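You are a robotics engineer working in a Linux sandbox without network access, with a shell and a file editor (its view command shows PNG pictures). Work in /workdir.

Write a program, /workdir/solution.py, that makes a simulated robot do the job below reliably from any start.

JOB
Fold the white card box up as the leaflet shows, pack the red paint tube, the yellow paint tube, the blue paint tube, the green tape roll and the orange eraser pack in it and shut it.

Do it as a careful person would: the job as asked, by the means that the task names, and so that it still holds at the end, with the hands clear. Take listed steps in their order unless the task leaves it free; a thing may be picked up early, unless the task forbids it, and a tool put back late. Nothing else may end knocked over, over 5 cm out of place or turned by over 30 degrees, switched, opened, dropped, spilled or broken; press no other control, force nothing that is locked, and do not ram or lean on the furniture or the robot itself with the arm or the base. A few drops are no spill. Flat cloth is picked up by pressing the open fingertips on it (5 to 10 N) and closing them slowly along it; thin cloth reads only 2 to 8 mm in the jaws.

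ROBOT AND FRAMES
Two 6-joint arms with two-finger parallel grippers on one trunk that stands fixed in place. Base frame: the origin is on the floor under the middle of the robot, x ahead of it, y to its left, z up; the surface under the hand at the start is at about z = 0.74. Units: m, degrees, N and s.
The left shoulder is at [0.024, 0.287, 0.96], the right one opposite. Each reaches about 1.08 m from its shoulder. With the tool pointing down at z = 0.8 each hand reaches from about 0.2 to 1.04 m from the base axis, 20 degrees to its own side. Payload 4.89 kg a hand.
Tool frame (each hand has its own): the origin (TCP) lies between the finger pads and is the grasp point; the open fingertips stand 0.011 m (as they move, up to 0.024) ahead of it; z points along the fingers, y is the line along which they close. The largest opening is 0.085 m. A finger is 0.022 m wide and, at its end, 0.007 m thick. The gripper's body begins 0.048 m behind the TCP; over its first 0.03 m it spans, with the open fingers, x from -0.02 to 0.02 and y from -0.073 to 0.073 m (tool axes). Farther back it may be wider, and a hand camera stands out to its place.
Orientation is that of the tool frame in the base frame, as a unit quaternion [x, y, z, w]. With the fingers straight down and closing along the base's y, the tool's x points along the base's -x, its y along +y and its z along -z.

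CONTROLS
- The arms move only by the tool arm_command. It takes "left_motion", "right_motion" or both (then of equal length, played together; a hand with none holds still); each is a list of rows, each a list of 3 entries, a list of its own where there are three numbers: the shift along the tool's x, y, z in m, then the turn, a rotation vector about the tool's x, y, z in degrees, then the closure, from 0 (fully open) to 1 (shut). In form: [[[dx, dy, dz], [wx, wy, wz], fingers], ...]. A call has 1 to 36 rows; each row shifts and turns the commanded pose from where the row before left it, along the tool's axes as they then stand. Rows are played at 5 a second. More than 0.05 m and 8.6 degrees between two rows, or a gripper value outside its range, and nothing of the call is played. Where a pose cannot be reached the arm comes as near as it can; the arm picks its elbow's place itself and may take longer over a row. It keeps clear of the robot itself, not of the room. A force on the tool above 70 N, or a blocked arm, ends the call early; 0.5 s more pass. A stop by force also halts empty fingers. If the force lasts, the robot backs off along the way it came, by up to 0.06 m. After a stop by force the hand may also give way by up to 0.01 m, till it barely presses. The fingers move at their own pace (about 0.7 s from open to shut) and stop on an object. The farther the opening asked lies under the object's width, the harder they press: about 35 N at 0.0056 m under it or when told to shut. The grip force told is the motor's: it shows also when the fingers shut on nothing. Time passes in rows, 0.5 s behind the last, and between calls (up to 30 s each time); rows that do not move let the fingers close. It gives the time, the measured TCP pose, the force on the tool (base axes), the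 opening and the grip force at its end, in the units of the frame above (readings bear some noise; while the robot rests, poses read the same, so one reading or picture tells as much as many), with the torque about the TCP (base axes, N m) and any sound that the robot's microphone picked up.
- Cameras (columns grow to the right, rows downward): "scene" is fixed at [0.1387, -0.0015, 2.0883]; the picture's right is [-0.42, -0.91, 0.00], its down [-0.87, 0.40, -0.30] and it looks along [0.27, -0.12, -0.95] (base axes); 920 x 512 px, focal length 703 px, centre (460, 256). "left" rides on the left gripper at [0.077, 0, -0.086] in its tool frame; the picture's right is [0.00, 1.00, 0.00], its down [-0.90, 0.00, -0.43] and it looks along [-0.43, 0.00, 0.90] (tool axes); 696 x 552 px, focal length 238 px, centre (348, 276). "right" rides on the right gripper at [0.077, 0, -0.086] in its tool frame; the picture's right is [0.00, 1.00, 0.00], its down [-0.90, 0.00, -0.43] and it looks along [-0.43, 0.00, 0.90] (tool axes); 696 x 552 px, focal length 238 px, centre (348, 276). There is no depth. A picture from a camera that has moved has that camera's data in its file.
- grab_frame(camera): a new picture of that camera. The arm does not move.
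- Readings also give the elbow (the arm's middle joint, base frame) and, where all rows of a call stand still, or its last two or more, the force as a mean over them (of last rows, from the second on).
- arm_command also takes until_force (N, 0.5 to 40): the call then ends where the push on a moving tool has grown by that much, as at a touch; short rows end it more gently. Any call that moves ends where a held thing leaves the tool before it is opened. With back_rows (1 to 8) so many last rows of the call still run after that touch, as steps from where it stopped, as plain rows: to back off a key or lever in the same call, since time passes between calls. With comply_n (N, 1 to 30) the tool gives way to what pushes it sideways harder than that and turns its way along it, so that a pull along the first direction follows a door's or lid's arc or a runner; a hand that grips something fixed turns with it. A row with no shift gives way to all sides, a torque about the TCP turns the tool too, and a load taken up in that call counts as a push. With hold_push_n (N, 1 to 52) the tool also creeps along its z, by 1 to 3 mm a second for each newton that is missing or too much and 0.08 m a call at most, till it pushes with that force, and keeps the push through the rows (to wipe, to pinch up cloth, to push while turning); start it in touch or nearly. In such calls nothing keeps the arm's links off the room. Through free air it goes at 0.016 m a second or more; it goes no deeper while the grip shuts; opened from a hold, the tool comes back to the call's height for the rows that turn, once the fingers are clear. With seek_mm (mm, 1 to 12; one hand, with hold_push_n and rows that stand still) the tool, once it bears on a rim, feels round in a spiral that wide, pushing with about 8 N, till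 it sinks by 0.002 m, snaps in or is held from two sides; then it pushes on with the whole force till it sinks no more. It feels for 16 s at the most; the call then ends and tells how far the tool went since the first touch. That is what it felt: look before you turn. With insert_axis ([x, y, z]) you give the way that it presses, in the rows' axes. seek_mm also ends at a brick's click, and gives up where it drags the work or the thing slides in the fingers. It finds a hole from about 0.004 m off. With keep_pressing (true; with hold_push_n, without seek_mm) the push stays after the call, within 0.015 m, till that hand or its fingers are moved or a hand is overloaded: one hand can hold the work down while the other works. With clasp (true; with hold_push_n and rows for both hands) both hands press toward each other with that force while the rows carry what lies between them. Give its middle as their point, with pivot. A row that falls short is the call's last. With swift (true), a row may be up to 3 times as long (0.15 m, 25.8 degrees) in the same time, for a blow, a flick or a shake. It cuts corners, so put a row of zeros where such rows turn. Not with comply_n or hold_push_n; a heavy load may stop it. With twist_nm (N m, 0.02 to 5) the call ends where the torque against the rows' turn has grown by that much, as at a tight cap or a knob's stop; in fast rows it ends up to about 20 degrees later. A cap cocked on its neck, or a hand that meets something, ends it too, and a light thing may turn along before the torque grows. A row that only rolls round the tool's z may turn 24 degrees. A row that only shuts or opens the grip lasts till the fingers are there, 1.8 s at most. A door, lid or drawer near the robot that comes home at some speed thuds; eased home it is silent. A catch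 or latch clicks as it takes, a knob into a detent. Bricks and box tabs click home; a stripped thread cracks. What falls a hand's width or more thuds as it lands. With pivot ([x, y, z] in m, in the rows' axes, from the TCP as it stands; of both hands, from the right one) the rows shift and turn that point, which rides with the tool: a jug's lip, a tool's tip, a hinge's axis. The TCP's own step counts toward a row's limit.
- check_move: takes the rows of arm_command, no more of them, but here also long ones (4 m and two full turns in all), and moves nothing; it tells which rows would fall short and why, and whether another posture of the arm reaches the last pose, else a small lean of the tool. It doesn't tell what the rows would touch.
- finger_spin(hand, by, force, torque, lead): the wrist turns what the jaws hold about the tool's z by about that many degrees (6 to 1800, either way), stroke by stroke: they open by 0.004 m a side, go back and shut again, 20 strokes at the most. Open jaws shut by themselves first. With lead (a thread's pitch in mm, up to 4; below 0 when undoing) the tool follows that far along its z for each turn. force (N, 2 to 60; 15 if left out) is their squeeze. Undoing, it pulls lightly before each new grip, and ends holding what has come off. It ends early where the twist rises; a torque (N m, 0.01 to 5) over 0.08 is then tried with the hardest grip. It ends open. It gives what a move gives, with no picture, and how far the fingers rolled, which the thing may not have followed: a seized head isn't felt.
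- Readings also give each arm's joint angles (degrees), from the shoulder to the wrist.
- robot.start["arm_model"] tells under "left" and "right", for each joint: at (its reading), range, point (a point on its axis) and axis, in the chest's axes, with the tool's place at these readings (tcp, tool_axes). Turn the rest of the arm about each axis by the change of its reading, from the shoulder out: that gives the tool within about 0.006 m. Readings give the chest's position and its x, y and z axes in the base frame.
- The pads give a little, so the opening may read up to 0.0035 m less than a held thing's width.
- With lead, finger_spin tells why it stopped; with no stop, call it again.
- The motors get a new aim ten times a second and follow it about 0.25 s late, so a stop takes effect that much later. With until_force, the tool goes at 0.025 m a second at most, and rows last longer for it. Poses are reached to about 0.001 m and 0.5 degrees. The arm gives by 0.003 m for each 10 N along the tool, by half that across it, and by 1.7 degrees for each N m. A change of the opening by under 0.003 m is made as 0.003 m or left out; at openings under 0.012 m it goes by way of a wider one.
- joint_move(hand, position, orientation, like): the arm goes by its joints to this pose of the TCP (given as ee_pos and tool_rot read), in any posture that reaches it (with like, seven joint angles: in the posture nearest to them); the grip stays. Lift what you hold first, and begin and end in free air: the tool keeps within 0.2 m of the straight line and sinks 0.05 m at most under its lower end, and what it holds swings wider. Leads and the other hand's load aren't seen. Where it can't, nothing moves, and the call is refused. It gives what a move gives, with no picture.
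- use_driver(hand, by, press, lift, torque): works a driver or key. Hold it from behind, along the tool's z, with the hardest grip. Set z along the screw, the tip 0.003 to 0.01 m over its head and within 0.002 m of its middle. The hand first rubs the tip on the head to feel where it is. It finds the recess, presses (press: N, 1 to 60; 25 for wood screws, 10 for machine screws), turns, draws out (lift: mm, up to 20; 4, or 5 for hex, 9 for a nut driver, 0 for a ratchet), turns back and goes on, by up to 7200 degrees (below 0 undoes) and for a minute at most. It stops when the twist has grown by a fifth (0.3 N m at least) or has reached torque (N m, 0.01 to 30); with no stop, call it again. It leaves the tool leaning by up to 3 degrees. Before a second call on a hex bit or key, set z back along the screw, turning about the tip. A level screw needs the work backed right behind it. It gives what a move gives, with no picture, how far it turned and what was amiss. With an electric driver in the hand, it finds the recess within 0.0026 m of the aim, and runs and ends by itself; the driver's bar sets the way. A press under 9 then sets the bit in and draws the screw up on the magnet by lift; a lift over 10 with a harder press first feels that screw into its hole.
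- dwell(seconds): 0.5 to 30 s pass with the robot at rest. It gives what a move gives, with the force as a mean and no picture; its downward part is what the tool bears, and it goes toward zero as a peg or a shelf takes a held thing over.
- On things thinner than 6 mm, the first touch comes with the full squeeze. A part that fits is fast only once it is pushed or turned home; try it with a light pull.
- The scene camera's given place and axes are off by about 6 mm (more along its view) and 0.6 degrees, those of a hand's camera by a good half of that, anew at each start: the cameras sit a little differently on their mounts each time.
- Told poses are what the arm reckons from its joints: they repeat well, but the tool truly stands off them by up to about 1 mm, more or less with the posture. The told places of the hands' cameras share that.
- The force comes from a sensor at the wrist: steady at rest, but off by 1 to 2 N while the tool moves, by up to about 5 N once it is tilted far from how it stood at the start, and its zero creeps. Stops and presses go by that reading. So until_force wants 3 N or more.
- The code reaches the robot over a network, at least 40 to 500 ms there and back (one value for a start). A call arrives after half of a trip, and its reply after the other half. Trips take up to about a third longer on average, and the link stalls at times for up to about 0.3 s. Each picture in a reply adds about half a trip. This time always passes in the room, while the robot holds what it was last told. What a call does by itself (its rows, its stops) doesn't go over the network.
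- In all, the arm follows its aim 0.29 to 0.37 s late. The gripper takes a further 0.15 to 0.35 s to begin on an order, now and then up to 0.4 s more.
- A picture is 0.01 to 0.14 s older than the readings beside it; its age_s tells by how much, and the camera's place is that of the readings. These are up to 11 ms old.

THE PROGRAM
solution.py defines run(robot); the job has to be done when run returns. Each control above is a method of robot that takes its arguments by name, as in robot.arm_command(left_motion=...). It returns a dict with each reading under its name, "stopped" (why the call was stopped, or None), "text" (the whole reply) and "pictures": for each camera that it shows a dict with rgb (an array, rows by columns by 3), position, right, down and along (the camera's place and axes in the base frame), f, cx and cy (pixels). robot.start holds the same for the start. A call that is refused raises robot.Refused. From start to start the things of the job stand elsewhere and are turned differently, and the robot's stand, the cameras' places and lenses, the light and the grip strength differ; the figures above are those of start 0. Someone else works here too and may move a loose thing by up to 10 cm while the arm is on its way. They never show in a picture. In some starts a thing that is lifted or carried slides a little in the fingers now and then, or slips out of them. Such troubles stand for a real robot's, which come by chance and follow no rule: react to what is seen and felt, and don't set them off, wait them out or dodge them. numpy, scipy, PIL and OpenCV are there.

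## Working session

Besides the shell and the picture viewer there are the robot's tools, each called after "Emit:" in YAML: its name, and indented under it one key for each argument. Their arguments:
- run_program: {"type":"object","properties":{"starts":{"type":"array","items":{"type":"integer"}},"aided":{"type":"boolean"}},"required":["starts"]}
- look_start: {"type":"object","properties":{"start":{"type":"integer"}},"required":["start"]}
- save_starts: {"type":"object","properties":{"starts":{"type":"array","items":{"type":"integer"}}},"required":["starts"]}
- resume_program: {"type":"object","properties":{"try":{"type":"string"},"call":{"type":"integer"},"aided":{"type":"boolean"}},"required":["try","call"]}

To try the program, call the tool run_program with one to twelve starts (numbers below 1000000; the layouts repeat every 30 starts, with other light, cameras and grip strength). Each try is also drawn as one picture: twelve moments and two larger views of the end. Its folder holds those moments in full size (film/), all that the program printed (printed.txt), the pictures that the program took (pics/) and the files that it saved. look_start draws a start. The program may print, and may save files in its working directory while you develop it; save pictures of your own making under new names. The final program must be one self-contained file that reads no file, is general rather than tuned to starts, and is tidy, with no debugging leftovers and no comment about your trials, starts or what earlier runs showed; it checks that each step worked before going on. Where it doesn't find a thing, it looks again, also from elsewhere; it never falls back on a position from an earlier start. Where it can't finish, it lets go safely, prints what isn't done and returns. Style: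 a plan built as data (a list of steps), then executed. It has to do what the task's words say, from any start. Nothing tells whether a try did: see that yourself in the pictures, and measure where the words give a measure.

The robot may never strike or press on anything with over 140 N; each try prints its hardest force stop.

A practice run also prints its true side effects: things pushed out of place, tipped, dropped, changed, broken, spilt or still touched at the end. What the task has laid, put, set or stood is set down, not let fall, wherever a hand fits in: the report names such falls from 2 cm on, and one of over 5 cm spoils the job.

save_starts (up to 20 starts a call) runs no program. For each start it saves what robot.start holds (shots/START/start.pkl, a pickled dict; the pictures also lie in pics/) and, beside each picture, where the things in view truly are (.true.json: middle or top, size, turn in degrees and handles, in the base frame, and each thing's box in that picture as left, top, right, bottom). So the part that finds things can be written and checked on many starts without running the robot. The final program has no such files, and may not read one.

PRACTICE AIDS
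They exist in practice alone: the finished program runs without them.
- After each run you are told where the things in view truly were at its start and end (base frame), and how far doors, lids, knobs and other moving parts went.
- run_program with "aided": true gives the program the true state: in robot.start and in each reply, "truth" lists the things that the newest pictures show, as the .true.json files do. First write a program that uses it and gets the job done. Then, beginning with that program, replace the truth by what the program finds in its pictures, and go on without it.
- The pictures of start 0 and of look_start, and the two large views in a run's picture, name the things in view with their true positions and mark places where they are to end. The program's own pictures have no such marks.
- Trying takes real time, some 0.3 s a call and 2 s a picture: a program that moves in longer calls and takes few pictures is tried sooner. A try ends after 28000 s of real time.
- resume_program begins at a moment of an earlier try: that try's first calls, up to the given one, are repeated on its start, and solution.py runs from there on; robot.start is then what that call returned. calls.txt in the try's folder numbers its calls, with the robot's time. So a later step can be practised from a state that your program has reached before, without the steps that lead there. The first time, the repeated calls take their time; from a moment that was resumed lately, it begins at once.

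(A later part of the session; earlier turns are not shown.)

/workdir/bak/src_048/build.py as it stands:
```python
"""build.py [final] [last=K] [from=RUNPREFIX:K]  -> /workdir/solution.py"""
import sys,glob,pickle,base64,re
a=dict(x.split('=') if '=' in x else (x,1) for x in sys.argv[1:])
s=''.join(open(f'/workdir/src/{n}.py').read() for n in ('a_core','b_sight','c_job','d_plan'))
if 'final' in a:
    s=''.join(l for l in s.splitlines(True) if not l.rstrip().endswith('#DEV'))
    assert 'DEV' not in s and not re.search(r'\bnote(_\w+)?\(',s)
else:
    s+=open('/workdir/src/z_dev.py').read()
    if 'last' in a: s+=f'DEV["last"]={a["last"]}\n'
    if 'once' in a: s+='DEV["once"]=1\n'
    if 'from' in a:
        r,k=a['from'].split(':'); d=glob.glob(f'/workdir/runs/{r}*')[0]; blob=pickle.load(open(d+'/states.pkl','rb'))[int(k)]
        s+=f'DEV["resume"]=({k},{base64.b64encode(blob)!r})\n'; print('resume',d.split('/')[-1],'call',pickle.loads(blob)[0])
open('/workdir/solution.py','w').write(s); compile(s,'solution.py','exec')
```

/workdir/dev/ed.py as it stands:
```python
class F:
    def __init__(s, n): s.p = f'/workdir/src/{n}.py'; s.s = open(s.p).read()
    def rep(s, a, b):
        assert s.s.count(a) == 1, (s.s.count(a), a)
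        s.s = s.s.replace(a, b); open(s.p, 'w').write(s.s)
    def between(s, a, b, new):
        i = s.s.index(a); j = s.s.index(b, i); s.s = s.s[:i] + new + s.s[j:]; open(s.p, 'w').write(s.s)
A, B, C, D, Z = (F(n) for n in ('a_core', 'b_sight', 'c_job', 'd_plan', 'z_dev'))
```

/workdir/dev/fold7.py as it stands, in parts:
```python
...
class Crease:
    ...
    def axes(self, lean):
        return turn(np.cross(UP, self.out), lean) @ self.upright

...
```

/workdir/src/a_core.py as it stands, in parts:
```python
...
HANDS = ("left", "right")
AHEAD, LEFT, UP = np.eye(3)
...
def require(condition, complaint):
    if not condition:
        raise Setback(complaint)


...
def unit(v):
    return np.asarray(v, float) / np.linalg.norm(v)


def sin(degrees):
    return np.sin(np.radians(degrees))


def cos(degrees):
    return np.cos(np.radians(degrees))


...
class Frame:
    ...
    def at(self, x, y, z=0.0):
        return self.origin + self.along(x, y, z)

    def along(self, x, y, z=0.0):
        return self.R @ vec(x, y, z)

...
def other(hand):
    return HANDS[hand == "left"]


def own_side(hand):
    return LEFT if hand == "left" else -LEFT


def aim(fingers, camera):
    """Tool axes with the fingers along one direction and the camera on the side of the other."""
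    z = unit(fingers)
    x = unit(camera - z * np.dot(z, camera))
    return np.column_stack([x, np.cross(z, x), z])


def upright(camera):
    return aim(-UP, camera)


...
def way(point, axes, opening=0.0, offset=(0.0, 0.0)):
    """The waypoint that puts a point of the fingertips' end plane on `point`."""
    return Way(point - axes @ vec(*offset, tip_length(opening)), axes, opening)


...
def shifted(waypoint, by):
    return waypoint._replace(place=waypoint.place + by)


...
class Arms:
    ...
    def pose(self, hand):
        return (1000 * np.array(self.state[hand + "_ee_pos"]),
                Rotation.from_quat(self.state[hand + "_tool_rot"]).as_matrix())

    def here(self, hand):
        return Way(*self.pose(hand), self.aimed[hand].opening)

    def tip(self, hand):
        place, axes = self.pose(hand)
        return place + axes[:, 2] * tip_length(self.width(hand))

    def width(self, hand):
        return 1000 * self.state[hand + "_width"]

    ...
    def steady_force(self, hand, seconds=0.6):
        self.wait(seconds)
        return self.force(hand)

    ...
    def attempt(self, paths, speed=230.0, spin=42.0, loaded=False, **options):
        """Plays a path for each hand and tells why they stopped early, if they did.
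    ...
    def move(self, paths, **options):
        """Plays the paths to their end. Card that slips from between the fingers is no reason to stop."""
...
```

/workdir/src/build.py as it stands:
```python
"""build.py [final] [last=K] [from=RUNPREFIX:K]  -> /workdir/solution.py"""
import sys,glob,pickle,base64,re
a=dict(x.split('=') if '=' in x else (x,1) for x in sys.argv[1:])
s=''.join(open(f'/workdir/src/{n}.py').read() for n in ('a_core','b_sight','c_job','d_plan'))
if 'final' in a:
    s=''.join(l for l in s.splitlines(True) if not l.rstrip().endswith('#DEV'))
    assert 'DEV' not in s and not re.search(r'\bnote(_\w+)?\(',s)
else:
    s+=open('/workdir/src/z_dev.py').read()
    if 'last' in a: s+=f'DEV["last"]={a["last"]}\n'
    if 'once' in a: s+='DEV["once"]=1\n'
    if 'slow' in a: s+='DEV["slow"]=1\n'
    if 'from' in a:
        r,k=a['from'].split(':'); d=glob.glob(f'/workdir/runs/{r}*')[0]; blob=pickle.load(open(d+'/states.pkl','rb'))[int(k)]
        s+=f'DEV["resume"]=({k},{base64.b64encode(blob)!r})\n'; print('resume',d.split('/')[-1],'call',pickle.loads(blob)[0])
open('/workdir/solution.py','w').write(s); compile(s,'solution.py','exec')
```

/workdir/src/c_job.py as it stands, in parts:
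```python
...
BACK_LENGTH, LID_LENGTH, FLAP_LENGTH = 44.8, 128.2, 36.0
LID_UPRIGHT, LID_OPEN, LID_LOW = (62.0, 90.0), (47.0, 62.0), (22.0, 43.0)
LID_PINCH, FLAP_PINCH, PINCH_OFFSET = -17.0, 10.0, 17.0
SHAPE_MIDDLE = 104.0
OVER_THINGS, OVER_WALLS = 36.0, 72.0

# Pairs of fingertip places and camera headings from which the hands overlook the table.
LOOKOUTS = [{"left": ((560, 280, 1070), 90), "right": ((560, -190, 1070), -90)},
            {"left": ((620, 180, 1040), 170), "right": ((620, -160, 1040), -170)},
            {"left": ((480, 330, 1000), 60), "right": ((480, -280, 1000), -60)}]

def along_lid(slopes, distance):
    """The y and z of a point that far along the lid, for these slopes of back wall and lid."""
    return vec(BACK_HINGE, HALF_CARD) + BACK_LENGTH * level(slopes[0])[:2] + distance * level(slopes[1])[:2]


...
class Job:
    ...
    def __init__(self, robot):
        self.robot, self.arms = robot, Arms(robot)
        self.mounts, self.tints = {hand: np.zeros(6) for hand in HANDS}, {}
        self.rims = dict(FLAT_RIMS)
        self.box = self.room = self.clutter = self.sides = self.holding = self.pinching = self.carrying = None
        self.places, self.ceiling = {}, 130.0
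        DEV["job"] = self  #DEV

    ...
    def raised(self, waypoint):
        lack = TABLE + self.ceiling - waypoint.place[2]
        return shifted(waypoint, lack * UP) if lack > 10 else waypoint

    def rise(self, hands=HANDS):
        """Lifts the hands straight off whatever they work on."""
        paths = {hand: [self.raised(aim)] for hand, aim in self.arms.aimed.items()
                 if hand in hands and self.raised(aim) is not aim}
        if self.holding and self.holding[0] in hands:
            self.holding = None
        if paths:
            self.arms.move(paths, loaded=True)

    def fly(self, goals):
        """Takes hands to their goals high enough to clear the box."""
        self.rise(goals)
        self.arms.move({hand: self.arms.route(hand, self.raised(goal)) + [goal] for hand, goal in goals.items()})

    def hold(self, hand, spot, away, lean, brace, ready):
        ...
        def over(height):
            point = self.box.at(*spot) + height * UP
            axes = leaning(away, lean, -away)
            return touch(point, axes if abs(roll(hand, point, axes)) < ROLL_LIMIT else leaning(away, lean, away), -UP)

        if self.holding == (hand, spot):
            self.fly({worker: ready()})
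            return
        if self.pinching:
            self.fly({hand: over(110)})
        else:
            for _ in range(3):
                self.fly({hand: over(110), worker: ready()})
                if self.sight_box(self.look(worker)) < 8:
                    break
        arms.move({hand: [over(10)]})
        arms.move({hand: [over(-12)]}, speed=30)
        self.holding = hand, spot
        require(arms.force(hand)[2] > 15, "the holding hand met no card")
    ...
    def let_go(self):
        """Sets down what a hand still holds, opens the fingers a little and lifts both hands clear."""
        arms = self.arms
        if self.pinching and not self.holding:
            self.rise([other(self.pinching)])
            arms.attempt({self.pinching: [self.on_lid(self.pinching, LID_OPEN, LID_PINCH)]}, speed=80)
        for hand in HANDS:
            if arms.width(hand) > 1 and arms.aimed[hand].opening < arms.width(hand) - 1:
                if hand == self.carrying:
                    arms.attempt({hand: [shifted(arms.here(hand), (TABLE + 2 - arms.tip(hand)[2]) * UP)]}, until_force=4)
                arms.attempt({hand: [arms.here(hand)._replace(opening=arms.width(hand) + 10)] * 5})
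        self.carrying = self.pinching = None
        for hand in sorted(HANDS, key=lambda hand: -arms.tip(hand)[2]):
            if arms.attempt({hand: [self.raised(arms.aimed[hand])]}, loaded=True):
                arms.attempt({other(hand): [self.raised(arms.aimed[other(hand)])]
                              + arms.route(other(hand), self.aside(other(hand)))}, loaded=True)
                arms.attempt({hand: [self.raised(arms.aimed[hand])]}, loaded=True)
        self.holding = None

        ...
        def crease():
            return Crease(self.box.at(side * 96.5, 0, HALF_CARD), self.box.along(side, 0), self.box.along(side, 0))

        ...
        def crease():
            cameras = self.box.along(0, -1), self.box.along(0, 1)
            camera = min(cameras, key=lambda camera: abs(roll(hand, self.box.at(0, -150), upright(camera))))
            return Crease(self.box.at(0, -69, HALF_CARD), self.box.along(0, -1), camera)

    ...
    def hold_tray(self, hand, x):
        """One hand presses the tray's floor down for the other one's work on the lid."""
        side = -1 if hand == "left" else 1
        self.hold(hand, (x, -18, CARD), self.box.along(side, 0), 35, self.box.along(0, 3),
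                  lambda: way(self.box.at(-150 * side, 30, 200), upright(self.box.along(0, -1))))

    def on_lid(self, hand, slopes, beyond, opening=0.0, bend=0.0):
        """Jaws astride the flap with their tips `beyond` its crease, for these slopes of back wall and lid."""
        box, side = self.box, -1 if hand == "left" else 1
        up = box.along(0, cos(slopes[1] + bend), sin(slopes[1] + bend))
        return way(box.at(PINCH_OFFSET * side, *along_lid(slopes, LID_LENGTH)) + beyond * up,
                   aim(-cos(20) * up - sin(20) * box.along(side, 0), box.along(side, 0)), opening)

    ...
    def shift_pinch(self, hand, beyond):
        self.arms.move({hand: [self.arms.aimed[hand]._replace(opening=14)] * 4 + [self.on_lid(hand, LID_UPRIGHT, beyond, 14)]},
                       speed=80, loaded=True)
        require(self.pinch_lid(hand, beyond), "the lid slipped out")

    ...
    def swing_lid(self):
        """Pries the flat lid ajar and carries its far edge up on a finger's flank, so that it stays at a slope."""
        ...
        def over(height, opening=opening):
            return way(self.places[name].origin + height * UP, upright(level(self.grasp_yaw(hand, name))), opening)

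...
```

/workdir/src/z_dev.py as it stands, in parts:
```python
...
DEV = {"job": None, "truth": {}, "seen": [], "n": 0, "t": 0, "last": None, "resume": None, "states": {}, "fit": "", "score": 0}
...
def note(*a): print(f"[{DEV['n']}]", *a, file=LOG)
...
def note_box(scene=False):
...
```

```bash
cd /workdir; sed -n '421,$p' src/c_job.py; cat src/d_plan.py src/z_dev.py
```

```text
        def pushing(a, gap=0.0):
            box, lean = self.box, np.interp(a, (40, 105, 135), (88, 76, 82))
            flat, inward = box.along(0, end), box.along(-side * sin(lean), 0, cos(lean))
            hinge = box.at(side * 96.5, end * 65.6, HALF_CARD) + 13 * box.along(side * cos(lean), 0, sin(lean))
            behind = HALF_CARD + HALF_TIP * abs(cos(a)) + 8 * abs(sin(a)) + gap
            return way(hinge + 33 * (cos(a) * flat + sin(a) * inward) - behind * (cos(a) * inward - sin(a) * flat),
                       leaning(box.along(side, 0), 5, box.along(side, 0)))

        self.hold_floor(side, lambda: shifted(pushing(-45, 6), 125 * UP))
        arms.move({hand: [shifted(pushing(-45, 6), 48 * UP), pushing(-45, 6)]})
        arms.move({hand: [pushing(a) for a in np.linspace(-45, angle, 20)]}, speed=60)
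        arms.wait(5)
        note("ear", tip(hand)); note_box()  #DEV
        arms.move({hand: [pushing(a) for a in np.linspace(angle, 70, 7)[1:]] + [shifted(pushing(70), 48 * UP)]},
                  speed=80, loaded=True)
        table, seen = self.look(hand).read("table", self.box.world(patch(108, 124, 78, 100, 12) * (side, end, 1))[None])
        note("bare", seen.mean(), table[seen].mean()); note_box()  #DEV
        require(seen.any() and table[seen].mean() > 0.6, "the ear still sticks out")

    def fold_front(self):
        """Stands the front wall up, rolls its inner half over the ears and presses the tabs home."""
        arms = self.arms
        choices = [(hand, np.sign(self.box.along(1, 0) @ (own_side(hand) - 0.8 * AHEAD))) for hand in HANDS[::-1]]
        hand, side = max(choices, key=lambda choice: own_side(choice[0]) @ self.box.along(0.4 * choice[1], -1))

        def crease():
            cameras = self.box.along(0, -1), self.box.along(0, 1)
            camera = min(cameras, key=lambda camera: abs(roll(hand, self.box.at(0, -150), upright(camera))))
            return Crease(self.box.at(0, -69, HALF_CARD), self.box.along(0, -1), camera)

        def narrow():
            return Crease(self.box.at(24 * side, -69, HALF_CARD), self.box.along(0, -1), self.box.along(side, 0))

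        self.hold(other(hand), (-42 * side, 10, CARD), unit(self.box.along(-0.4 * side, 1)), 25, self.box.along(0, -5),
                  lambda: narrow().corner(25, 160))
        lift, fold = crease(), narrow()
        self.rims.pop("front", None)
        self.pry(hand, lift, 95.3, (4, 8), 7)
        arms.move({hand: [lift.on_panel(62, 83, 20)]}, speed=30, loaded=True)
        pushed = arms.steady_force(hand, 1.5)
        note("lifted", tip(hand)); note_box()  #DEV
        arms.move({hand: [lift.on_panel(40, 90, 20), lift.corner(112, 35, 10)]}, speed=80, loaded=True)
        resistance = (pushed - arms.steady_force(hand)) @ lift.out
        note("ajar", round(resistance, 1)); note_box()  #DEV
        require(resistance > 1, "the front wall slipped off the finger")
        arms.travel({hand: fold.corner(112, 20, 20)})
        arms.move({hand: [fold.on_panel(*point) for point in ((15, 90, 20), (35, 88, 20), (55, 86, 20), (62, 82, 20),
                                                              (70, 80, 20), (80, 80, 10), (90, 80, 10))]}, speed=40)
        note("front up", tip(hand)); note_box()  #DEV
        arc = [fold.corner(-2 - 6.1 * sin(a / 2) - 30 * sin(a) + HALF_CARD * cos(a),
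                           45.3 + 6.1 * cos(a / 2) + 30 * cos(a) + HALF_CARD * sin(a)) for a in (15, 30, 45, 60, 72, 84)]
        arms.move({hand: arc}, speed=30, loaded=True)
        note("rolled", tip(hand)); note_box()  #DEV

        def jaws(inner, height, opening):
            """The inner pad stands this far inside the crease."""
            return way(fold.hinge - (inner - opening / 2) * fold.out + (height - HALF_CARD) * UP, fold.upright, opening)

        arms.move({hand: [jaws(29.1, 55.9, opening) for opening in np.linspace(0, 36, 10)]
                   + [jaws(29.1, 20, 36), jaws(28.5, 2.5, 30)]}, speed=30, loaded=True)
        note("straddled", tip(hand)); note_box()  #DEV
        for opening in (26, 22, 18, 15, 12, 9, 5.5):
            arms.move({hand: [jaws(opening / 2 + max(opening / 2 - 1.5, 3), 5.5, opening)] * 3}, speed=30, loaded=True)
            note("closing", tip(hand), arms.state[hand + "_finger_force"]); note_box()  #DEV
        arms.wait(2)
        note("waited", tip(hand)); note_box()  #DEV
        arms.move({hand: [jaws(13.5, 5.5, 21)] * 4 + [jaws(13.5, 62, 21), jaws(4, 62, 0)]}, speed=80, loaded=True)
        note("opened", tip(hand)); note_box()  #DEV
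        for height in (41, 38):
            arms.move({hand: [jaws(4, 52, 0), jaws(4, height, 0), jaws(4, height, 0)]}, speed=20, loaded=True)
            note("pressed", tip(hand)); note_box()  #DEV
            if arms.clicks >= 2:
                break
        self.rise([hand])
        require(arms.clicks, "the tabs did not click into their slots")
        self.rims["tray"] = TRAY_RIM

    def hold_tray(self, hand, x):
        """One hand presses the tray's floor down for the other one's work on the lid."""
        side = -1 if hand == "left" else 1
        self.hold(hand, (x, -18, CARD), self.box.along(side, 0), 35, self.box.along(0, 3),
                  lambda: way(self.box.at(-150 * side, 30, 200), upright(self.box.along(0, -1))))

    def on_lid(self, hand, slopes, beyond, opening=0.0, bend=0.0):
        """Jaws astride the flap with their tips `beyond` its crease, for these slopes of back wall and lid."""
        box, side = self.box, -1 if hand == "left" else 1
        up = box.along(0, cos(slopes[1] + bend), sin(slopes[1] + bend))
        return way(box.at(PINCH_OFFSET * side, *along_lid(slopes, LID_LENGTH)) + beyond * up,
                   aim(-cos(20) * up - sin(20) * box.along(side, 0), box.along(side, 0)), opening)

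    def pinch_lid(self, hand, beyond):
        """Shuts the jaws on the upright lid and tells whether it is between them."""
        self.arms.move({hand: [self.on_lid(hand, LID_UPRIGHT, beyond)] * 6})
        note("taken", tip(hand), self.arms.state[hand + "_finger_force"]); note_box()  #DEV
        if self.arms.width(hand) > 1:
            self.pinching = hand
        return self.arms.width(hand) > 1

    def catch_lid(self, hand, rests=(LID_OPEN, LID_LOW)):
        """Catches the lid's edge between open jaws at one of its resting slopes and draws it upright."""
        def astride(slopes, gap, depth, opening):
            y, z = along_lid(slopes, LID_LENGTH + FLAP_LENGTH)
            return way(self.box.at(-PINCH_OFFSET * own_side(hand)[1], y + gap - opening / 2, z - depth),
                       self.on_lid(hand, LID_UPRIGHT, 0).axes, opening)

        for rest in rests:
            self.fly({hand: astride(rest, 35, -35, 84)})
            self.arms.move({hand: [astride(rest, 35, 20, 84), astride(np.add(rest, LID_UPRIGHT) / 2, 2, 25, 70),
                                   astride(LID_UPRIGHT, 4, 28, 25), self.on_lid(hand, LID_UPRIGHT, LID_PINCH, 20)]}, speed=110)
            note("astride", tip(hand)); note_box()  #DEV
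            if self.pinch_lid(hand, LID_PINCH):
                return True
        return False

    def straighten_lid(self, hand):
        """Pulls the pinched lid up until it is taut, and tells how far beyond the flap's crease the fingertips are."""
        arms, slack = self.arms, self.arms.here(hand)
        arms.attempt({hand: [shifted(slack, height * UP) for height in np.arange(1.5, 28, 1.5)]}, until_force=10)
        note("pulled", tip(hand), tip(other(hand))); note_box()  #DEV
        return LID_PINCH + arms.pose(hand)[0][2] - slack.place[2]

    def shift_pinch(self, hand, beyond):
        self.arms.move({hand: [self.arms.aimed[hand]._replace(opening=14)] * 4 + [self.on_lid(hand, LID_UPRIGHT, beyond, 14)]},
                       speed=80, loaded=True)
        require(self.pinch_lid(hand, beyond), "the lid slipped out")

    def hold_lid(self, hand):
        """Has a hand hold the lid upright, taken over from the other hand or caught anew."""
        if self.pinching is None:
            self.hold_tray(other(hand), 0)
            require(self.catch_lid(hand), "the lid is not between the fingers")
            self.straighten_lid(hand)
            self.shift_pinch(hand, LID_PINCH)
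        elif self.pinching != hand:
            self.fly({hand: self.on_lid(hand, LID_UPRIGHT, 60, 30)})
            self.arms.move({hand: [self.on_lid(hand, LID_UPRIGHT, LID_PINCH, 30)]}, speed=120)
            require(self.pinch_lid(hand, LID_PINCH), "the lid is not between the fingers")
            self.arms.move({other(hand): [self.on_lid(other(hand), LID_UPRIGHT, LID_PINCH, 22)] * 4
                            + [self.on_lid(other(hand), LID_UPRIGHT, 60, 22)]}, speed=120, loaded=True)

    def swing_lid(self):
        """Pries the flat lid ajar and carries its far edge up on a finger's flank, so that it stays at a slope."""
        arms, length = self.arms, LID_LENGTH + FLAP_LENGTH
        back, lid = (Crease(self.box.at(52, y, HALF_CARD), self.box.along(0, 1), self.box.along(0, -1))
                     for y in (BACK_HINGE, BACK_HINGE + BACK_LENGTH))
        self.rims.pop("lid", None)
        self.fly({"right": lid.corner(length + 7, 160)})
        if self.lift_edge("right", lid, length, (3.5, 4), 30):
            arms.move({"right": [lid.on_panel(30, length - 4, 9)] * 2 + [lid.on_panel(28, length + 6, 5)]}, speed=60, loaded=True)
        arms.move({"right": [lid.corner(length + 8, 60), lid.corner(length + 6, 6)]}, speed=120)
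        swing = [back.carrying(angle, 205) for angle in np.linspace(6, 90, 13)]
        arms.move({"right": swing + swing[:5:-1] + [back.carrying(40, 230)]}, speed=110, loaded=True)
        note("back"); note_box()  #DEV

    def raise_back(self):
        """Takes the lid by its edge and stands the back wall up by it."""
        arms = self.arms
        self.hold_tray("left", 48)
        self.ceiling = 240
        if "lid" in self.rims or not self.catch_lid("right"):
            self.swing_lid()
            require(self.catch_lid("right", [LID_LOW]), "the lid is not between the fingers")
        beyond = self.straighten_lid("right")
        stand = [self.on_lid("right", slopes, beyond) for slopes in (LID_UPRIGHT, (70, 95), (80, 98), (100, 103))]
        arms.move({"right": stand[1:]}, speed=50, loaded=True)
        arms.wait(6)
        note(tip("right")); note_box()  #DEV
        arms.move({"right": stand[::-1]}, speed=50, loaded=True)
        self.shift_pinch("right", LID_PINCH)

    def fold_wing(self, side):
        """One hand holds the lid upright while the other one sweeps a wing round onto its inside."""
        arms, hand = self.arms, "right" if side > 0 else "left"
        self.hold_lid(other(hand))

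        def pushing(a, gap=0.0):
            flat, inward = self.box.along(side, 0), self.box.along(0, -1)
            behind = HALF_CARD + HALF_TIP * abs(cos(a)) + FINGER * abs(sin(a)) + gap
            return way(self.box.at(side * 92.3, *along_lid(LID_UPRIGHT, 85)) + 30 * (cos(a) * flat + sin(a) * inward)
                       - behind * (cos(a) * inward - sin(a) * flat), aim(-UP - 0.27 * flat + 0.22 * cos(a) * inward, inward))

        self.fly({hand: shifted(pushing(0, 12), self.box.along(45 * side, 0))})
        arms.move({hand: [pushing(0, 12)]})
        arms.move({hand: [pushing(a) for a in np.linspace(0, 172, 21)]}, speed=50)
        pushed = arms.steady_force(hand, 6)
        note("over", tip(hand), tip(other(hand))); note_box()  #DEV
        arms.move({hand: [pushing(a) for a in np.linspace(172, 70, 7)[1:]] + [pushing(70, 25)]}, speed=80, loaded=True)
        resistance = (pushed - arms.steady_force(hand)) @ self.box.R
        note("resistance", resistance); note_box()  #DEV
        require(abs(resistance[0]) < 14, "the lid gave way instead of the wing")
        require(resistance[1] < -1, "the wing slipped off the finger")

    def fold_flap(self):
        """Pinches the flap and twists it over, only so far that it will later spring against the front wall."""
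        arms = self.arms
        self.hold_tray("right", 0)
        if not self.pinching:
            require(self.catch_lid("left"), "the lid is not between the fingers")
            self.straighten_lid("left")
        self.shift_pinch("left", FLAP_PINCH)

        def twisted(bend, beyond=FLAP_PINCH, opening=0.0):
            slopes = np.add(LID_UPRIGHT, np.subtract(LID_OPEN, LID_UPRIGHT) * min(bend / 50, 1))
            return self.on_lid("left", slopes, beyond, opening, bend)

        arms.move({"left": [twisted(bend) for bend in np.linspace(0, 103, 13)]}, speed=60, loaded=True)
        arms.wait(6)
        note("twist", tip("left")); note_box()  #DEV
        require(arms.width("left") > 1, "the flap slipped out")
        arms.move({"left": [twisted(bend) for bend in (90, 75, 60)] + [twisted(60, FLAP_PINCH, 25)] * 4 + [twisted(60, 60, 25)]},
                  speed=80, loaded=True)
        self.pinching = None
        note("released"); note_box()  #DEV
        self.rise()

    # ----- packing

    def hand_for(self, point):
        return "left" if point[1] > self.box.origin[1] else "right"

    def grasp_yaw(self, hand, name):
        """The camera's heading for a grasp: along the thing, or for a round one with most room for the fingers."""
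        place, thing = self.places[name], THINGS[name]
        home = heading(SHOULDER[hand] - place.origin)
        if thing.symmetry:
            return min((place.yaw, place.yaw + 180), key=lambda yaw: abs(wrap(yaw - home)))
        others = np.vstack([self.box.world(TRAY_RIM[:, :3] * (0.9, 0.9, 0))]
                           + [footprint(THINGS[key], at) for key, at in self.places.items() if key != name])

        def room(yaw):
            fingers = Frame(place.origin, yaw).world([(0, -40, 0), (0, 40, 0)])
            return min(60, np.linalg.norm(others[:, None] - fingers, axis=2).min()) - abs(yaw - home) / 100

        return max(home + np.arange(-90, 90, 15), key=room)

    def lower(self, hand, goal):
        """Goes down to `goal`, at last so slowly that a touch dents nothing. Tells whether it was stopped."""
        return self.arms.attempt({hand: [shifted(goal, height * UP) for height in range(20, -1, -2)]}, until_force=4.5)

    def pick(self, hand, name):
        """Takes a thing up, looking at it on the way down, and tells the heading that it is held at."""
        arms, thing = self.arms, THINGS[name]
        opening = thing.width + (9 if self.in_box(self.places[name]) else 20)

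        def over(height, opening=opening):
            return way(self.places[name].origin + height * UP, upright(level(self.grasp_yaw(hand, name))), opening)

        self.fly({hand: over(120), other(hand): self.aside(other(hand))})
        for height in (120, 58):
            arms.travel({hand: over(height)})
            seen = find_thing([self.look(hand)], thing, self.places[name].origin, height)
            note_thing(name, seen, height)  #DEV
            require(seen, f"the {name} is not where it was")
            self.places[name] = seen
        yaw = self.grasp_yaw(hand, name)
        arms.move({hand: [over(56)]}, speed=120)
        if self.lower(hand, over(4.5)):
            arms.move({hand: [shifted(arms.here(hand), 4 * UP)]})
        grasp = arms.here(hand)._replace(opening=thing.grip)
        arms.move({hand: [grasp] * 6})
        note("gripped", tip(hand), arms.state[hand + "_finger_force"]); note_thing(name, seen)  #DEV
        self.carrying = hand
        require(arms.grips(hand) and arms.width(hand) < thing.grip + 12, f"the {name} is not between the fingers")
        clear = 14 * unit(seen.origin - self.box.at(0, 50)) if "front" in self.rims else 0 * UP
        stop = arms.attempt({hand: [shifted(grasp, clear + 2 * UP), shifted(grasp, clear + OVER_THINGS * UP)]}, speed=100)
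        note("lifted", tip(hand), stop); note_thing(name, seen)  #DEV
        require(not stop and arms.grips(hand), f"the {name} slipped out")
        return yaw

    def bearing(self, hand, name, place, height):
        """The hand holds a thing this high over a place, with its length along the place's x."""
        axes = min((upright(place.along(s, 0)) for s in (1, -1)), key=lambda axes: abs(roll(hand, place.origin, axes)))
        return way(place.origin + height * UP, axes, THINGS[name].grip)

    def carry(self, hand, name, place):
        """Takes the held thing over a place, no higher than it has to be."""
        arms = self.arms
        crosses = any(self.in_box(Frame(point, 0), 75) for point in np.linspace(arms.tip(hand), place.origin, 30))
        goal = self.bearing(hand, name, place, OVER_WALLS if crosses else OVER_THINGS)
        lack = goal.place[2] - arms.pose(hand)[0][2]
        if lack > 5:
            require(not arms.attempt({hand: [shifted(arms.here(hand), lack * UP)]}, speed=100), f"the {name} slipped out")
        stop = arms.attempt({hand: arms.route(hand, goal)}, speed=160)
        note("carried", tip(hand), stop); note_thing(name, place)  #DEV
        require(arms.grips(hand), f"the {name} slipped out")
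        require(not stop, f"a move was stopped: {stop}")

    def put(self, hand, name, place, floor=0.0):
        """Sets the held thing down by feel, lets go and looks at it."""
        arms = self.arms
        self.carry(hand, name, place)
        self.lower(hand, self.bearing(hand, name, place, floor + 2))
        note("down", tip(hand), arms.state["stopped"]); note_thing(name, place)  #DEV
        require(arms.grips(hand), f"the {name} slipped out")
        require(arms.tip(hand)[2] < TABLE + floor + 30, f"the {name} landed on a wall")
        released = arms.here(hand)._replace(opening=arms.width(hand) + 7)
        arms.move({hand: [released] * 5 + [shifted(released, 30 * UP)]}, speed=60)
        self.carrying = None
        arms.move({hand: [shifted(released, 115 * UP)]})
        seen = find_thing([self.look(hand)], THINGS[name], place.origin, 40)
        note_thing(name, seen, "put")  #DEV
        self.places[name] = seen or place

    def in_box(self, place, margin=0.0):
        return "tray" in self.rims and (abs(self.box.local(place.origin)[:2]) - margin < (85, 52)).all()

    def pack(self, name):
        """Brings a thing into the box from the side, clear of the raised lid.

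        One that has fallen into the box is set in its slot if the fingers can get at it."""
        x, y, turned = THINGS[name].slot
        if name not in self.places:
            require(not self.find_things([name]) or not self.find_in_box([name]), f"the {name} is not found")
        hand = self.hand_for(self.places[name].origin)
        try:
            self.pick(hand, name)
        except Setback:
            if not self.in_box(self.places[name]):
                raise
            self.let_go()
            return
        beside = self.box.local(self.places[name].origin)[0]
        if abs(beside) > 100:
            self.carry(hand, name, Frame(self.box.at(np.clip(beside, -180, 180), 0), self.box.yaw + turned))
        self.carry(hand, name, Frame(self.box.at(x, 22), self.box.yaw + turned))
        self.sight_box(self.look(hand))
        self.put(hand, name, Frame(self.box.at(x, y), self.box.yaw + turned), CARD)
        require(self.in_box(self.places[name]), f"the {name} is not in the box")

    def check_contents(self):
        """Packs again what does not show in the box and turns up on the table."""
        missing = self.find_in_box(THINGS)
        lost = missing and self.find_things(missing)
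        for name in missing:
            if name in lost:
                print(f"The {name} shows neither in the box nor on the table.")
            elif not self.in_box(self.places[name]):
                self.pack(name)

    # ----- shutting

    def ridge(self, ajar, bend, radius, opening=50.0, push=0.0):
        """Open fingers astride the flap's crease: the near one on the flap, the far one on the lid."""
        box = self.box
        down = vec(-cos(ajar - bend), sin(ajar - bend))
        point = (vec(BACK_HINGE + push - LID_LENGTH * cos(ajar), 46.3 + LID_LENGTH * sin(ajar)) + radius * down
                 + HALF_CARD * vec(down[1], -down[0]))
        lean = np.degrees(np.arcsin((radius * sin(bend) + HALF_CARD * (1 - cos(bend))) / 50)) - ajar if radius > 0 else 0
        return self.near_finger(*point, lean, opening)

    def near_finger(self, y, z, lean, opening=50.0):
        across = self.box.along(1, 0)
        return way(self.box.at(0, y, z), turn(across, lean) @ upright(across), opening, (0, opening / 2))

    def shut(self):
        """Pushes the lid over, bends the flap in between two fingers and presses it down inside the front wall."""
        self.overlook("right")
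        self.hold("left", (-88, -67, WALL_TOP), self.box.along(-1, 0), 35, self.box.along(0, 0),
                  lambda: way(self.box.at(40, 0, 200), upright(self.box.along(1, 0))))
        arms, box = self.arms, self.box
        back = Crease(box.at(0, BACK_HINGE, HALF_CARD), box.along(0, 1), box.along(1, 0))
        lid = Crease(box.at(0, BACK_HINGE, 46.3), box.along(0, 1), box.along(1, 0))

        def backstop(x, y, z):
            away = unit(box.along(-1, 0.8))
            return touch(box.at(x, y, z), leaning(away, 35, -away), box.along(0, -1))

        self.fly({"right": back.carrying(48, 195)})
        arms.move({"right": [back.carrying(a, np.interp(a, (55, 90), (172, 160))) for a in range(50, 91, 10)]
                   + [lid.on_panel(a, np.interp(a, (100, 155), (98, 118)), np.interp(a, (90, 135), (20, 0)))
                      for a in (100, 112, 124, 135, 145, 155)]}, speed=80, loaded=True)
        note("lid over", tip("right")); note_box()  #DEV
        arms.move({"right": [self.ridge(27, 58, -1, opening) for opening in (*np.linspace(0, 50, 8), 50, 50)]
                   + [self.ridge(27, 58, 23)]}, speed=40, loaded=True)
        note("astride", tip("right")); note_box()  #DEV
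        holder = arms.aimed["left"]
        arms.move({"left": [shifted(holder, 17 * UP), shifted(holder, 32 * UP + box.along(-37, 0))]}, speed=60, loaded=True)
        self.holding = None
        arms.move({"left": [backstop(-140, 0, 70), backstop(-130, 90, 70), backstop(-15, 90, 32)]})
        arms.move({"left": [backstop(-15, 70.5, 32)]}, speed=30)
        note("backstop", tip("left")); note_box()  #DEV
        arms.move({"right": [self.ridge(ajar, bend, radius, push=push) for ajar, bend, radius, push in (
            (25, 85, 23, 3), (23, 103, 22, 5), (20, 106, 22, 5), (16, 104, 22, 5), (12, 101, 19, 4))]}, speed=30)
        note("in", tip("right")); note_box()  #DEV
        arms.move({"right": [self.ridge(8.5, 97, 13, push=1), self.near_finger(-63.5, 52, -1), self.near_finger(-63.5, 52, -5),
                             self.near_finger(-63.5, 51.5, -6)]}, speed=30, loaded=True)
        arms.wait(6)
        note("pressed", tip("right")); note_box()  #DEV
        arms.move({"right": [shifted(arms.aimed["right"], 25 * UP)]}, speed=20, loaded=True)
        arms.move({"left": [backstop(-15, 90, 32)]}, speed=30)
        self.rise()
        note("clear"); note_box()  #DEV
        self.check_shut()

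    def check_shut(self):
        """Seen at a slant, the table has to show just over the lid's far side and over its hinge."""
        self.fly({"left": self.aside("left"), "right": way(self.box.at(55, 37, 125), upright(self.box.along(0, -1)))})
        self.arms.wait(5)
        view = self.look("right")
        for band in (patch(58, 66, -55, -20, -95)[:, ::-1], patch(-85, -35, 58, 66, 72)[:, (0, 2, 1)]):
            table, seen = view.read("table", self.box.world(band)[None])
            note("shut", seen.mean(), (table * seen).mean()); note_box()  #DEV
            require((table * seen).mean() > 0.6, "the lid has sprung open")
        tape, seen = view.read("green", self.box.world(patch(-85, 85, -55, 55, 20))[None])
        note("tape", seen.mean(), (tape * seen).mean())  #DEV
        require((tape * seen).mean() < 0.01, "the things still show")

    def stand_clear(self):
        self.fly({hand: self.aside(hand) for hand in HANDS})


# -------------------------------------------------------------------------------------------- plan

Step = namedtuple("Step", "what action arguments", defaults=[()])

PLAN = [
    Step("find the blank", Job.find_blank),
    *[Step(f"set up the {hand} camera", Job.calibrate, (hand,)) for hand in HANDS],
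    Step("clear the way for folding", Job.clear_way),
    Step("stand the first side up", Job.raise_side, (0,)),
    Step("make room for the other folds", Job.shift_blank),
    Step("stand the second side up", Job.raise_side, (1,)),
    *[Step(f"fold the {which} side's {where} ear in", Job.fold_ear, (order, end))
      for order, which in ((1, "second"), (0, "first")) for end, where in ((1, "back"), (-1, "front"))],
    Step("fold and lock the front wall", Job.fold_front),
    Step("clear the way for the lid", Job.clear_way),
    Step("square the tray up", Job.square_up),
    Step("stand the back wall and the lid up", Job.raise_back),
    Step("fold the lid's left wing", Job.fold_wing, (-1,)),
    Step("fold the lid's right wing", Job.fold_wing, (1,)),
    Step("fold the lid's flap", Job.fold_flap),
    *[Step(f"pack the {name}", Job.pack, (name,)) for name in THINGS],
    Step("check that all five things are in the box", Job.check_contents),
    Step("shut the lid", Job.shut),
    Step("take the hands away", Job.stand_clear),
]


TRIES = 4


def carry_out(job, step):
    """Does a step, and after a setback lets go and does it again. Tells whether it is done."""
    for _ in range(TRIES):
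        try:
            step.action(job, *step.arguments)
            return True
        except (Setback, job.robot.Refused, ValueError) as setback:
            print(f"{step.what}: {setback}")
            note("FAILED", setback)  #DEV
            job.places.clear()
            job.let_go()
            if DEV.get("once"): return False  #DEV
    return False


def run(robot):
    robot = Spy(robot)  #DEV
    job = Job(robot)
    for number, step in enumerate(PLAN):
        if not begin(job, number, step): continue  #DEV
        if not carry_out(job, step):
            print("Not done:", "; ".join(step.what for step in PLAN[number:]))
            return


# ---- development only
import pickle, base64
np.set_printoptions(precision=1, suppress=True, linewidth=200)
DEV = {"job": None, "truth": {}, "seen": [], "n": 0, "t": 0, "last": None, "resume": None, "states": {}, "fit": "", "score": 0}
LOG = open("log.txt", "w", buffering=1)
class Spy:
    def __init__(s, robot):
        s.r = robot; s.start = robot.start; s.eat(robot.start)
    def eat(s, rep):
        DEV["seen"] = [t["name"] for t in rep.get("truth") or []]
        DEV["truth"].update({t["name"]: t for t in rep.get("truth") or []}); DEV["t"] = rep.get("time", DEV["t"])
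        txt = rep.get("text") or ""
        extra = " ".join(l for l in txt.split("\n") if any(k in l for k in ("heard", "short by")))[:200]
        if rep.get("stopped") or extra: note("!!", (rep.get("stopped") or "")[:150], extra)
        return rep
    def __getattr__(s, k):
        f = getattr(s.r, k)
        if k == "Refused": return f
        def g(**kw):
            DEV["n"] += 1
            return s.eat(f(**kw))
        return g
def note(*a): print(f"[{DEV['n']}]", *a, file=LOG)
def _f(v): return "(" + " ".join(f"{x:.1f}" for x in v) + ")"
def _tf(t): return Frame([t["centre"][0] * 1000, t["centre"][1] * 1000, TABLE], t["yaw"])
def tip(h):
    J = DEV["job"]; a = J.arms
    return f"{h[0]} tip{_f(J.box.local(a.tip(h)))} e{_f(J.box.R.T @ (a.pose(h)[0] - a.aimed[h].place))} F{_f(J.box.R.T @ a.force(h))} w{a.width(h):.1f}"
def note_box(scene=False):
    J = DEV["job"]
    if scene: J.robot.grab_frame(camera="scene")
    J = DEV["job"]; t = DEV["truth"].get("white card box")
    if not t or "white card box" not in DEV["seen"] and not DEV["seen"]: return print("      box", _f([*J.box.origin[:2], J.box.yaw]), file=LOG)
    b = _tf(t)
    print("      true", _f([*J.box.local(b.origin)[:2], wrap(b.yaw - J.box.yaw)]) if "white card box" in DEV["seen"] else "?", "tilt%s" % t["tilt"] if t["tilt"] else "", " ".join(
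        "".join(w[0] for w in n[15:].split()) + "=%.0f" % DEV["truth"][n]["now"] for n in sorted(DEV["seen"])
        if "now" in DEV["truth"][n] and n.startswith("white") and abs(DEV["truth"][n]["now"]) > 0.5), file=LOG)
def note_thing(name, place, tag=""):
    t = DEV["truth"].get(name) if name in DEV["seen"] else None; sym = THINGS[name].symmetry
    e = "" if not (t and place) else _f([*place.local(_tf(t).origin)[:2], wrap((t["yaw"] - place.yaw) * 360 / sym) * sym / 360 if sym else 0]) + f" z{t['foot_top_z'][0]*1000-740:.0f} tilt{t['tilt']}"
    print("      ", name[:3], tag, place and _f([*place.origin[:2], place.yaw]), "%.2f" % DEV["score"], "true", e, file=LOG)
def begin(J, k, step):
    if k == 0: DEV["first"] = resume(J)
    if k < DEV["first"] or DEV["last"] and k >= DEV["last"]: return False
    print(f"== {k} {step.what} @call {DEV['n']} t={DEV['t']:.0f}", file=LOG)
    d = {a: b for a, b in J.__dict__.items() if a not in ("robot", "arms")}
    enc = lambda v: ("F", v.origin, v.yaw) if isinstance(v, Frame) else {a: enc(b) for a, b in v.items()} if isinstance(v, dict) else v
    DEV["states"].setdefault(k, pickle.dumps((DEV["n"], enc(d), {h: tuple(w) for h, w in J.arms.aimed.items()})))
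    pickle.dump(DEV["states"], open("states.pkl", "wb"))
    return True
def resume(J):
    if not DEV["resume"]: return 0
    k, blob = DEV["resume"]; DEV["n"], d, aimed = pickle.loads(base64.b64decode(blob))
    dec = lambda v: Frame(*v[1:]) if isinstance(v, tuple) and v and isinstance(v[0], str) and v[0] == "F" else {a: dec(b) for a, b in v.items()} if isinstance(v, dict) else v
    J.__dict__.update(dec(d)); J.arms.aimed = {h: Way(*w) for h, w in aimed.items()}
    if J.clutter is None: J.clutter = np.zeros((1, 3))
    return k
```

```bash
cd /workdir; cp -r src bak/src_065; cd dev; python3 - <<'E'
from ed import *
C.rep('''LID_UPRIGHT, LID_OPEN, LID_LOW = (62.0, 90.0), (47.0, 62.0), (22.0, 43.0)
LID_PINCH, FLAP_PINCH, PINCH_OFFSET = -17.0, 10.0, 17.0
''','''LID_UPRIGHT, LID_OPEN, LID_LOW = (62.0, 90.0), (47.0, 62.0), (22.0, 40.0)
''')
C.rep('''OVER_THINGS, OVER_WALLS = 36.0, 72.0
''','''OVER_THINGS, OVER_WALLS = 36.0, 72.0

# Where a hand takes the lid: so far to its own side, and with the fingertips so far beyond the flap's crease.
Pinch = namedtuple("Pinch", "offset beyond")
UNDER_FLAP, NEAR_WING, ON_FLAP = Pinch(17, -17), Pinch(-48, -17), Pinch(17, 10)
''')
C.rep("self.holding = self.pinching = self.carrying = None","self.holding = self.pinching = self.pinch = self.carrying = None")
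C.between('    def rise(self','    def fly(self','''    def way_out(self, hand):
        """Straight up; but from beside a hand that has the lid, back along the fingers."""
        start = self.arms.aimed[hand]
        lack = self.raised(start).place[2] - start.place[2]
        if self.pinching != other(hand):
            return [self.raised(start)]
        return [shifted(start, 20 * UP), shifted(start, 20 * UP + lack * start.axes[:, 2] / start.axes[2, 2])]

    def rise(self, hands=HANDS):
        """Lifts the hands off whatever they work on."""
        paths = {hand: self.way_out(hand) for hand, aim in self.arms.aimed.items()
                 if hand in hands and self.raised(aim) is not aim}
        if self.holding and self.holding[0] in hands:
            self.holding = None
        if paths:
            self.arms.move(paths, loaded=True)

''')
C.rep("            self.fly({hand: over(110)})\n","            self.fly({hand: shifted(over(230), 150 * away)})\n")
C.rep("[self.on_lid(self.pinching, LID_OPEN, LID_PINCH)]","[self.on_lid(self.pinching, LID_OPEN, self.pinch)]")
C.between('    def on_lid(self','    def swing_lid(self','''    def on_lid(self, hand, slopes, pinch, opening=0.0, bend=0.0):
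        """Jaws astride the flap, for these slopes of back wall and lid."""
        box, side = self.box, -1 if hand == "left" else 1
        up = box.along(0, cos(slopes[1] + bend), sin(slopes[1] + bend))
        return way(box.at(pinch.offset * side, *along_lid(slopes, LID_LENGTH)) + pinch.beyond * up,
                   aim(-cos(20) * up - sin(20) * box.along(side, 0), box.along(side, 0)), opening)

    def pinch_lid(self, hand, pinch):
        """Shuts the jaws on the upright lid and tells whether it is between them."""
        self.arms.move({hand: [self.on_lid(hand, LID_UPRIGHT, pinch)] * 6})
        note("taken", tip(hand), self.arms.state[hand + "_finger_force"]); note_box()  #DEV
        self.pinching, self.pinch = hand if self.arms.width(hand) > 1 else None, pinch
        return bool(self.pinching)

    def catch_lid(self, hand, rests=(LID_OPEN, LID_LOW)):
        """Catches the lid's edge between open jaws at one of its resting slopes and draws it upright."""
        def astride(slopes, gap, depth, opening):
            y, z = along_lid(slopes, LID_LENGTH + FLAP_LENGTH)
            return way(self.box.at(-UNDER_FLAP.offset * own_side(hand)[1], y + gap - opening / 2, z - depth),
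                       self.on_lid(hand, LID_UPRIGHT, UNDER_FLAP).axes, opening)

        for rest in rests:
            self.fly({hand: astride(rest, 35, -35, 84)})
            drawn = [astride(slopes, gap, 25, opening) for slopes, gap, opening
                     in zip(np.linspace(rest, LID_UPRIGHT, 4), (-8, -4, 0, 4), (84, 84, 65, 25))]
            self.arms.move({hand: [astride(rest, 35, 25, 84), *drawn, self.on_lid(hand, LID_UPRIGHT, UNDER_FLAP, 20)]}, speed=110)
            note("astride", tip(hand)); note_box()  #DEV
            if self.pinch_lid(hand, UNDER_FLAP):
                self.straighten_lid(hand)
                return True
        return False

    def straighten_lid(self, hand):
        """Pulls the pinched lid up until it is taut, which tells where on it the fingertips are."""
        arms, slack = self.arms, self.arms.here(hand)
        arms.attempt({hand: [shifted(slack, height * UP) for height in np.arange(1.5, 28, 1.5)]}, until_force=10)
        note("pulled", tip(hand), tip(other(hand))); note_box()  #DEV
        self.pinch = self.pinch._replace(beyond=self.pinch.beyond + arms.pose(hand)[0][2] - slack.place[2])

    def hold_lid(self, hand, pinch):
        """Has one hand hold the lid upright by `pinch` and the other one hold the tray down."""
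        if self.pinching == other(hand):
            self.let_go()
        if not self.holding:
            self.hold_tray(other(hand), 0)
        require(self.pinching or self.catch_lid(hand), "the lid is not between the fingers")
        self.arms.move({hand: [self.arms.aimed[hand]._replace(opening=14)] * 4 + [self.on_lid(hand, LID_UPRIGHT, pinch, 14)]},
                       speed=80, loaded=True)
        require(self.pinch_lid(hand, pinch), "the lid slipped out")

''')
C.rep('''        beyond = self.straighten_lid("right")
        stand = [self.on_lid("right", slopes, beyond) for''','''        stand = [self.on_lid("right", slopes, self.pinch) for''')
C.rep('''        self.shift_pinch("right", LID_PINCH)
''','''        require(arms.width("right") > 1, "the lid slipped out")
''')
C.rep("        self.hold_lid(other(hand))\n","        self.hold_lid(other(hand), NEAR_WING)\n")
C.rep("+ 30 * (cos(a) * flat + sin(a) * inward)\n                       - behind * (cos(a) * inward - sin(a) * flat), aim(-UP - 0.27 * flat","+ 28 * (cos(a) * flat + sin(a) * inward)\n                       - behind * (cos(a) * inward - sin(a) * flat), aim(-UP - 0.85 * flat")
C.rep('''        pushed = arms.steady_force(hand, 6)
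        note("over", tip(hand), tip(other(hand))); note_box()  #DEV
''','''        pushed, gape = arms.steady_force(hand, 6), arms.width(other(hand))
        note("over", tip(hand), tip(other(hand))); note_box()  #DEV
''')
C.rep('''        require(abs(resistance[0]) < 14, "the lid gave way instead of the wing")
        require(resistance[1] < -1, "the wing slipped off the finger")
''','''        require(1 < gape < 6, "the lid gave way instead of the wing")
        require(resistance @ unit((side, -1, 0)) > 1, "the wing slipped off the finger")
''')
C.between('''        self.hold_tray("right", 0)
        if not self.pinching:''','''        arms.move({"left": [twisted(bend) for bend in np.linspace(0, 103''','''        self.hold_lid("left", ON_FLAP)

        def twisted(bend, pinch=ON_FLAP, opening=0.0):
            slopes = np.add(LID_UPRIGHT, np.subtract(LID_OPEN, LID_UPRIGHT) * min(bend / 50, 1))
            return self.on_lid("left", slopes, pinch, opening, bend)

''')
C.rep('''[twisted(60, FLAP_PINCH, 25)] * 4 + [twisted(60, 60, 25)]},
                  speed=80''','''[twisted(60, ON_FLAP, 25)] * 4
                   + [twisted(60, ON_FLAP._replace(beyond=60), 25)]}, speed=80''')
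C.rep("(tape * seen).mean() < 0.01","(tape * seen).mean() < 0.04")
E
cd ..; grep -n "LID_PINCH\|FLAP_PINCH\|PINCH_OFFSET\|shift_pinch" src/*.py; python3 src/build.py last=18 from=065_start24:14; cat dev/l.sh dev/sum.sh; dev/l.sh 065_start29 11 12 | head -60
```

```text
resume 065_start24 call 168
#!/bin/bash
# compact log: l.sh RUN from [to]
/workdir/dev/lg.sh "$@" | awk '/^  /{printf " |%s",$0;next}{printf "\n%s",$0}' | tr -s ' '; echo
#!/bin/bash
# sum.sh RUNPREFIX : failures and stops per start
for d in /workdir/runs/$1*; do echo "## $(basename $d) $(grep '^== ' $d/log.txt | tail -1 | cut -c1-70)"
awk '/^== /{k=$2} /FAILED|restore/{print "  s" k, substr($0,1,110)} /!!/&&!/heard: click|as was asked/{sub(/; the commanded.*/,""); print "  s" k, substr($0,1,150)}' $d/log.txt | head -${2:-12}; done

== 11 fold and lock the front wall @call 163 t=310
[167] sight n100/105 eig22 bare0.00 bloat-0.08 rms0.21 | true (1.1 0.6 0.6) lbe=95 lfe=90 ls=81 rbe=93 rfe=89 rs=81
[170] hold left l tip(38.1 0.7 6.9) e(-0.4 0.6 11.1) F(0.4 4.4 24.8) w0.0
[172] sight n90/105 eig20 bare0.00 bloat-0.11 rms0.25 | true (0.6 0.6 0.6) lbe=95 lfe=90 ls=81 rbe=93 rfe=89 rs=81
[174] feel 3.5 r tip(0.1 -174.7 -0.1) e(0.1 -2.7 0.4) F(0.3 -7.2 0.4) w0.0
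[174] hinge [ 0. -68.2 1.5]
[175] first r tip(-0.2 -160.5 42.2) e(-0.3 -3.3 2.8) F(-1.8 -9.1 2.3) w0.0 | true (0.6 0.6 0.6) fw=13 iw=14 lbe=95 lfe=90 rbe=93 rfe=89 rs=81 wt=16
[177] second r tip(0.2 -139.2 56.4) e(0.2 0.1 0.2) F(0.1 -1.6 -0.1) w0.0 | true (0.6 0.6 -0.4) iw=-1 lbe=95 lfe=90 rbe=93 rfe=89 rs=81 wt=6
[179] lifted r tip(0.4 -118.3 69.7) e(0.4 0.6 -0.7) F(-0.1 -1.5 -0.2) w0.0 | true (0.6 0.6 -0.4) iw=-1 lbe=95 lfe=90 rbe=93 rfe=89 rs=81 wt=6
[181] ajar 1.3 | true (0.6 0.6 -0.4) iw=-1 lbe=95 lfe=90 rbe=93 rfe=89 rs=81 wt=6
[183] front up r tip(-23.5 -77.6 81.0) e(0.6 -0.6 0.6) F(-0.2 -1.0 0.1) w0.0 | true (0.6 0.6 0.6) iw=-1 lbe=95 lfe=90 rbe=93 rfe=89 rs=81 wt=6
[184] rolled r tip(-23.1 -40.0 56.6) e(1.0 -0.2 0.6) F(-0.2 -0.6 0.4) w0.0 | true (0.6 0.6 0.6) lbe=95 lfe=90 ls=81 rbe=93 rfe=89 rs=81 wt=6
[185] straddled r tip(-23.6 -56.4 3.4) e(0.6 -1.0 0.7) F(-0.1 -0.3 0.2) w31.7 | true (0.6 0.6 0.6) iw=-1 lfe=90 ls=81 rbe=93 rfe=89 rs=81 wt=6
[186] closing r tip(-24.0 -58.2 5.9) e(0.1 -0.8 0.4) F(-0.2 0.1 -0.3) w26.2 0.0 | true (0.6 0.6 0.6) iw=-1 lfe=90 ls=81 rbe=93 rfe=89 rs=81 wt=6
[187] closing r tip(-23.7 -59.5 6.1) e(0.4 -0.1 0.6) F(-0.0 0.1 0.1) w22.4 0.1 | true (0.6 0.6 0.6) iw=-1 lfe=90 ls=81 rbe=93 rfe=89 rs=81 wt=6
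[188] closing r tip(-23.5 -61.9 5.6) e(0.6 -0.5 0.1) F(-0.1 0.1 0.0) w18.2 0.0 | true (0.6 0.6 0.6) iw=-1 lfe=90 ls=81 rbe=93 rfe=89 rs=81 wt=6
[189] closing r tip(-23.8 -63.7 6.4) e(0.4 -0.8 0.9) F(-0.2 0.1 0.0) w15.7 0.0 | true (0.6 0.6 0.6) iw=-1 lfe=90 ls=81 rbe=93 rfe=89 rs=81 wt=6
[190] closing r tip(-23.7 -64.7 6.4) e(0.5 -0.3 0.9) F(-0.4 0.2 -0.1) w12.5 0.0 | true (0.6 0.6 0.6) iw=-1 lfe=90 ls=81 rbe=93 rfe=89 rs=81 wt=6
[191] closing r tip(-23.9 -66.3 6.1) e(0.3 -0.3 0.6) F(-0.1 0.2 -0.2) w9.0 0.0 | true (0.6 0.6 0.6) iw=-1 lfe=90 ls=81 rbe=93 rfe=89 rs=81 wt=6
[192] closing r tip(-23.4 -66.1 5.7) e(0.7 -0.1 0.2) F(-0.3 0.4 0.0) w6.1 0.0 | true (0.6 0.6 0.6) iw=-1 lfe=90 ls=81 rbe=93 rfe=89 rs=81 wt=6
[193] waited r tip(-23.4 -66.1 5.7) e(0.7 -0.1 0.2) F(-0.2 0.2 0.0) w6.1 | true (0.8 -0.4 0.6) iw=-1 lfe=90 ls=81 rbe=93 rfe=89 rs=81 wt=6
[194] opened r tip(-23.6 -65.8 62.1) e(0.5 -0.8 0.1) F(0.1 -0.1 -0.5) w0.0 | true (0.8 -0.4 0.6) iw=-1 lfe=90 ls=81 rbe=93 rfe=89 rs=81 wt=6
[195] pressed r tip(-23.6 -65.6 41.4) e(0.5 -0.6 0.4) F(-0.2 0.2 0.6) w0.0 | true (0.8 -0.4 0.6) iw=-1 lfe=90 ls=81 rbe=93 rfe=89 rs=81 wt=6
[196] pressed r tip(-23.8 -65.2 38.5) e(0.3 -0.2 0.5) F(-0.3 0.1 0.2) w0.0 | true (0.8 -0.4 0.6) iw=-1 lfe=90 ls=81 rbe=93 rfe=89 rs=81 wt=6
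[197] FAILED the tabs did not click into their slots
[202] sight n67/74 eig3 bare0.00 bloat0.16 rms0.22 | true (0.6 0.7 0.6) lbe=95 lfe=90 ls=81 rbe=93 rfe=89 rs=81 wt=6
[205] hold left l tip(38.3 0.6 6.8) e(-0.3 -0.0 11.1) F(0.8 4.2 25.6) w0.0
[207] sight n7/43 eig0 bare0.05 bloat-0.00 rms1.18
[207] FAILED the box is not where it was
[212] sight n64/69 eig3 bare0.00 bloat-0.05 rms0.25
[212] FAILED the box is not where it was
[217] sight n64/69 eig3 bare0.00 bloat-0.08 rms0.25
[217] FAILED the box is not where it was
```

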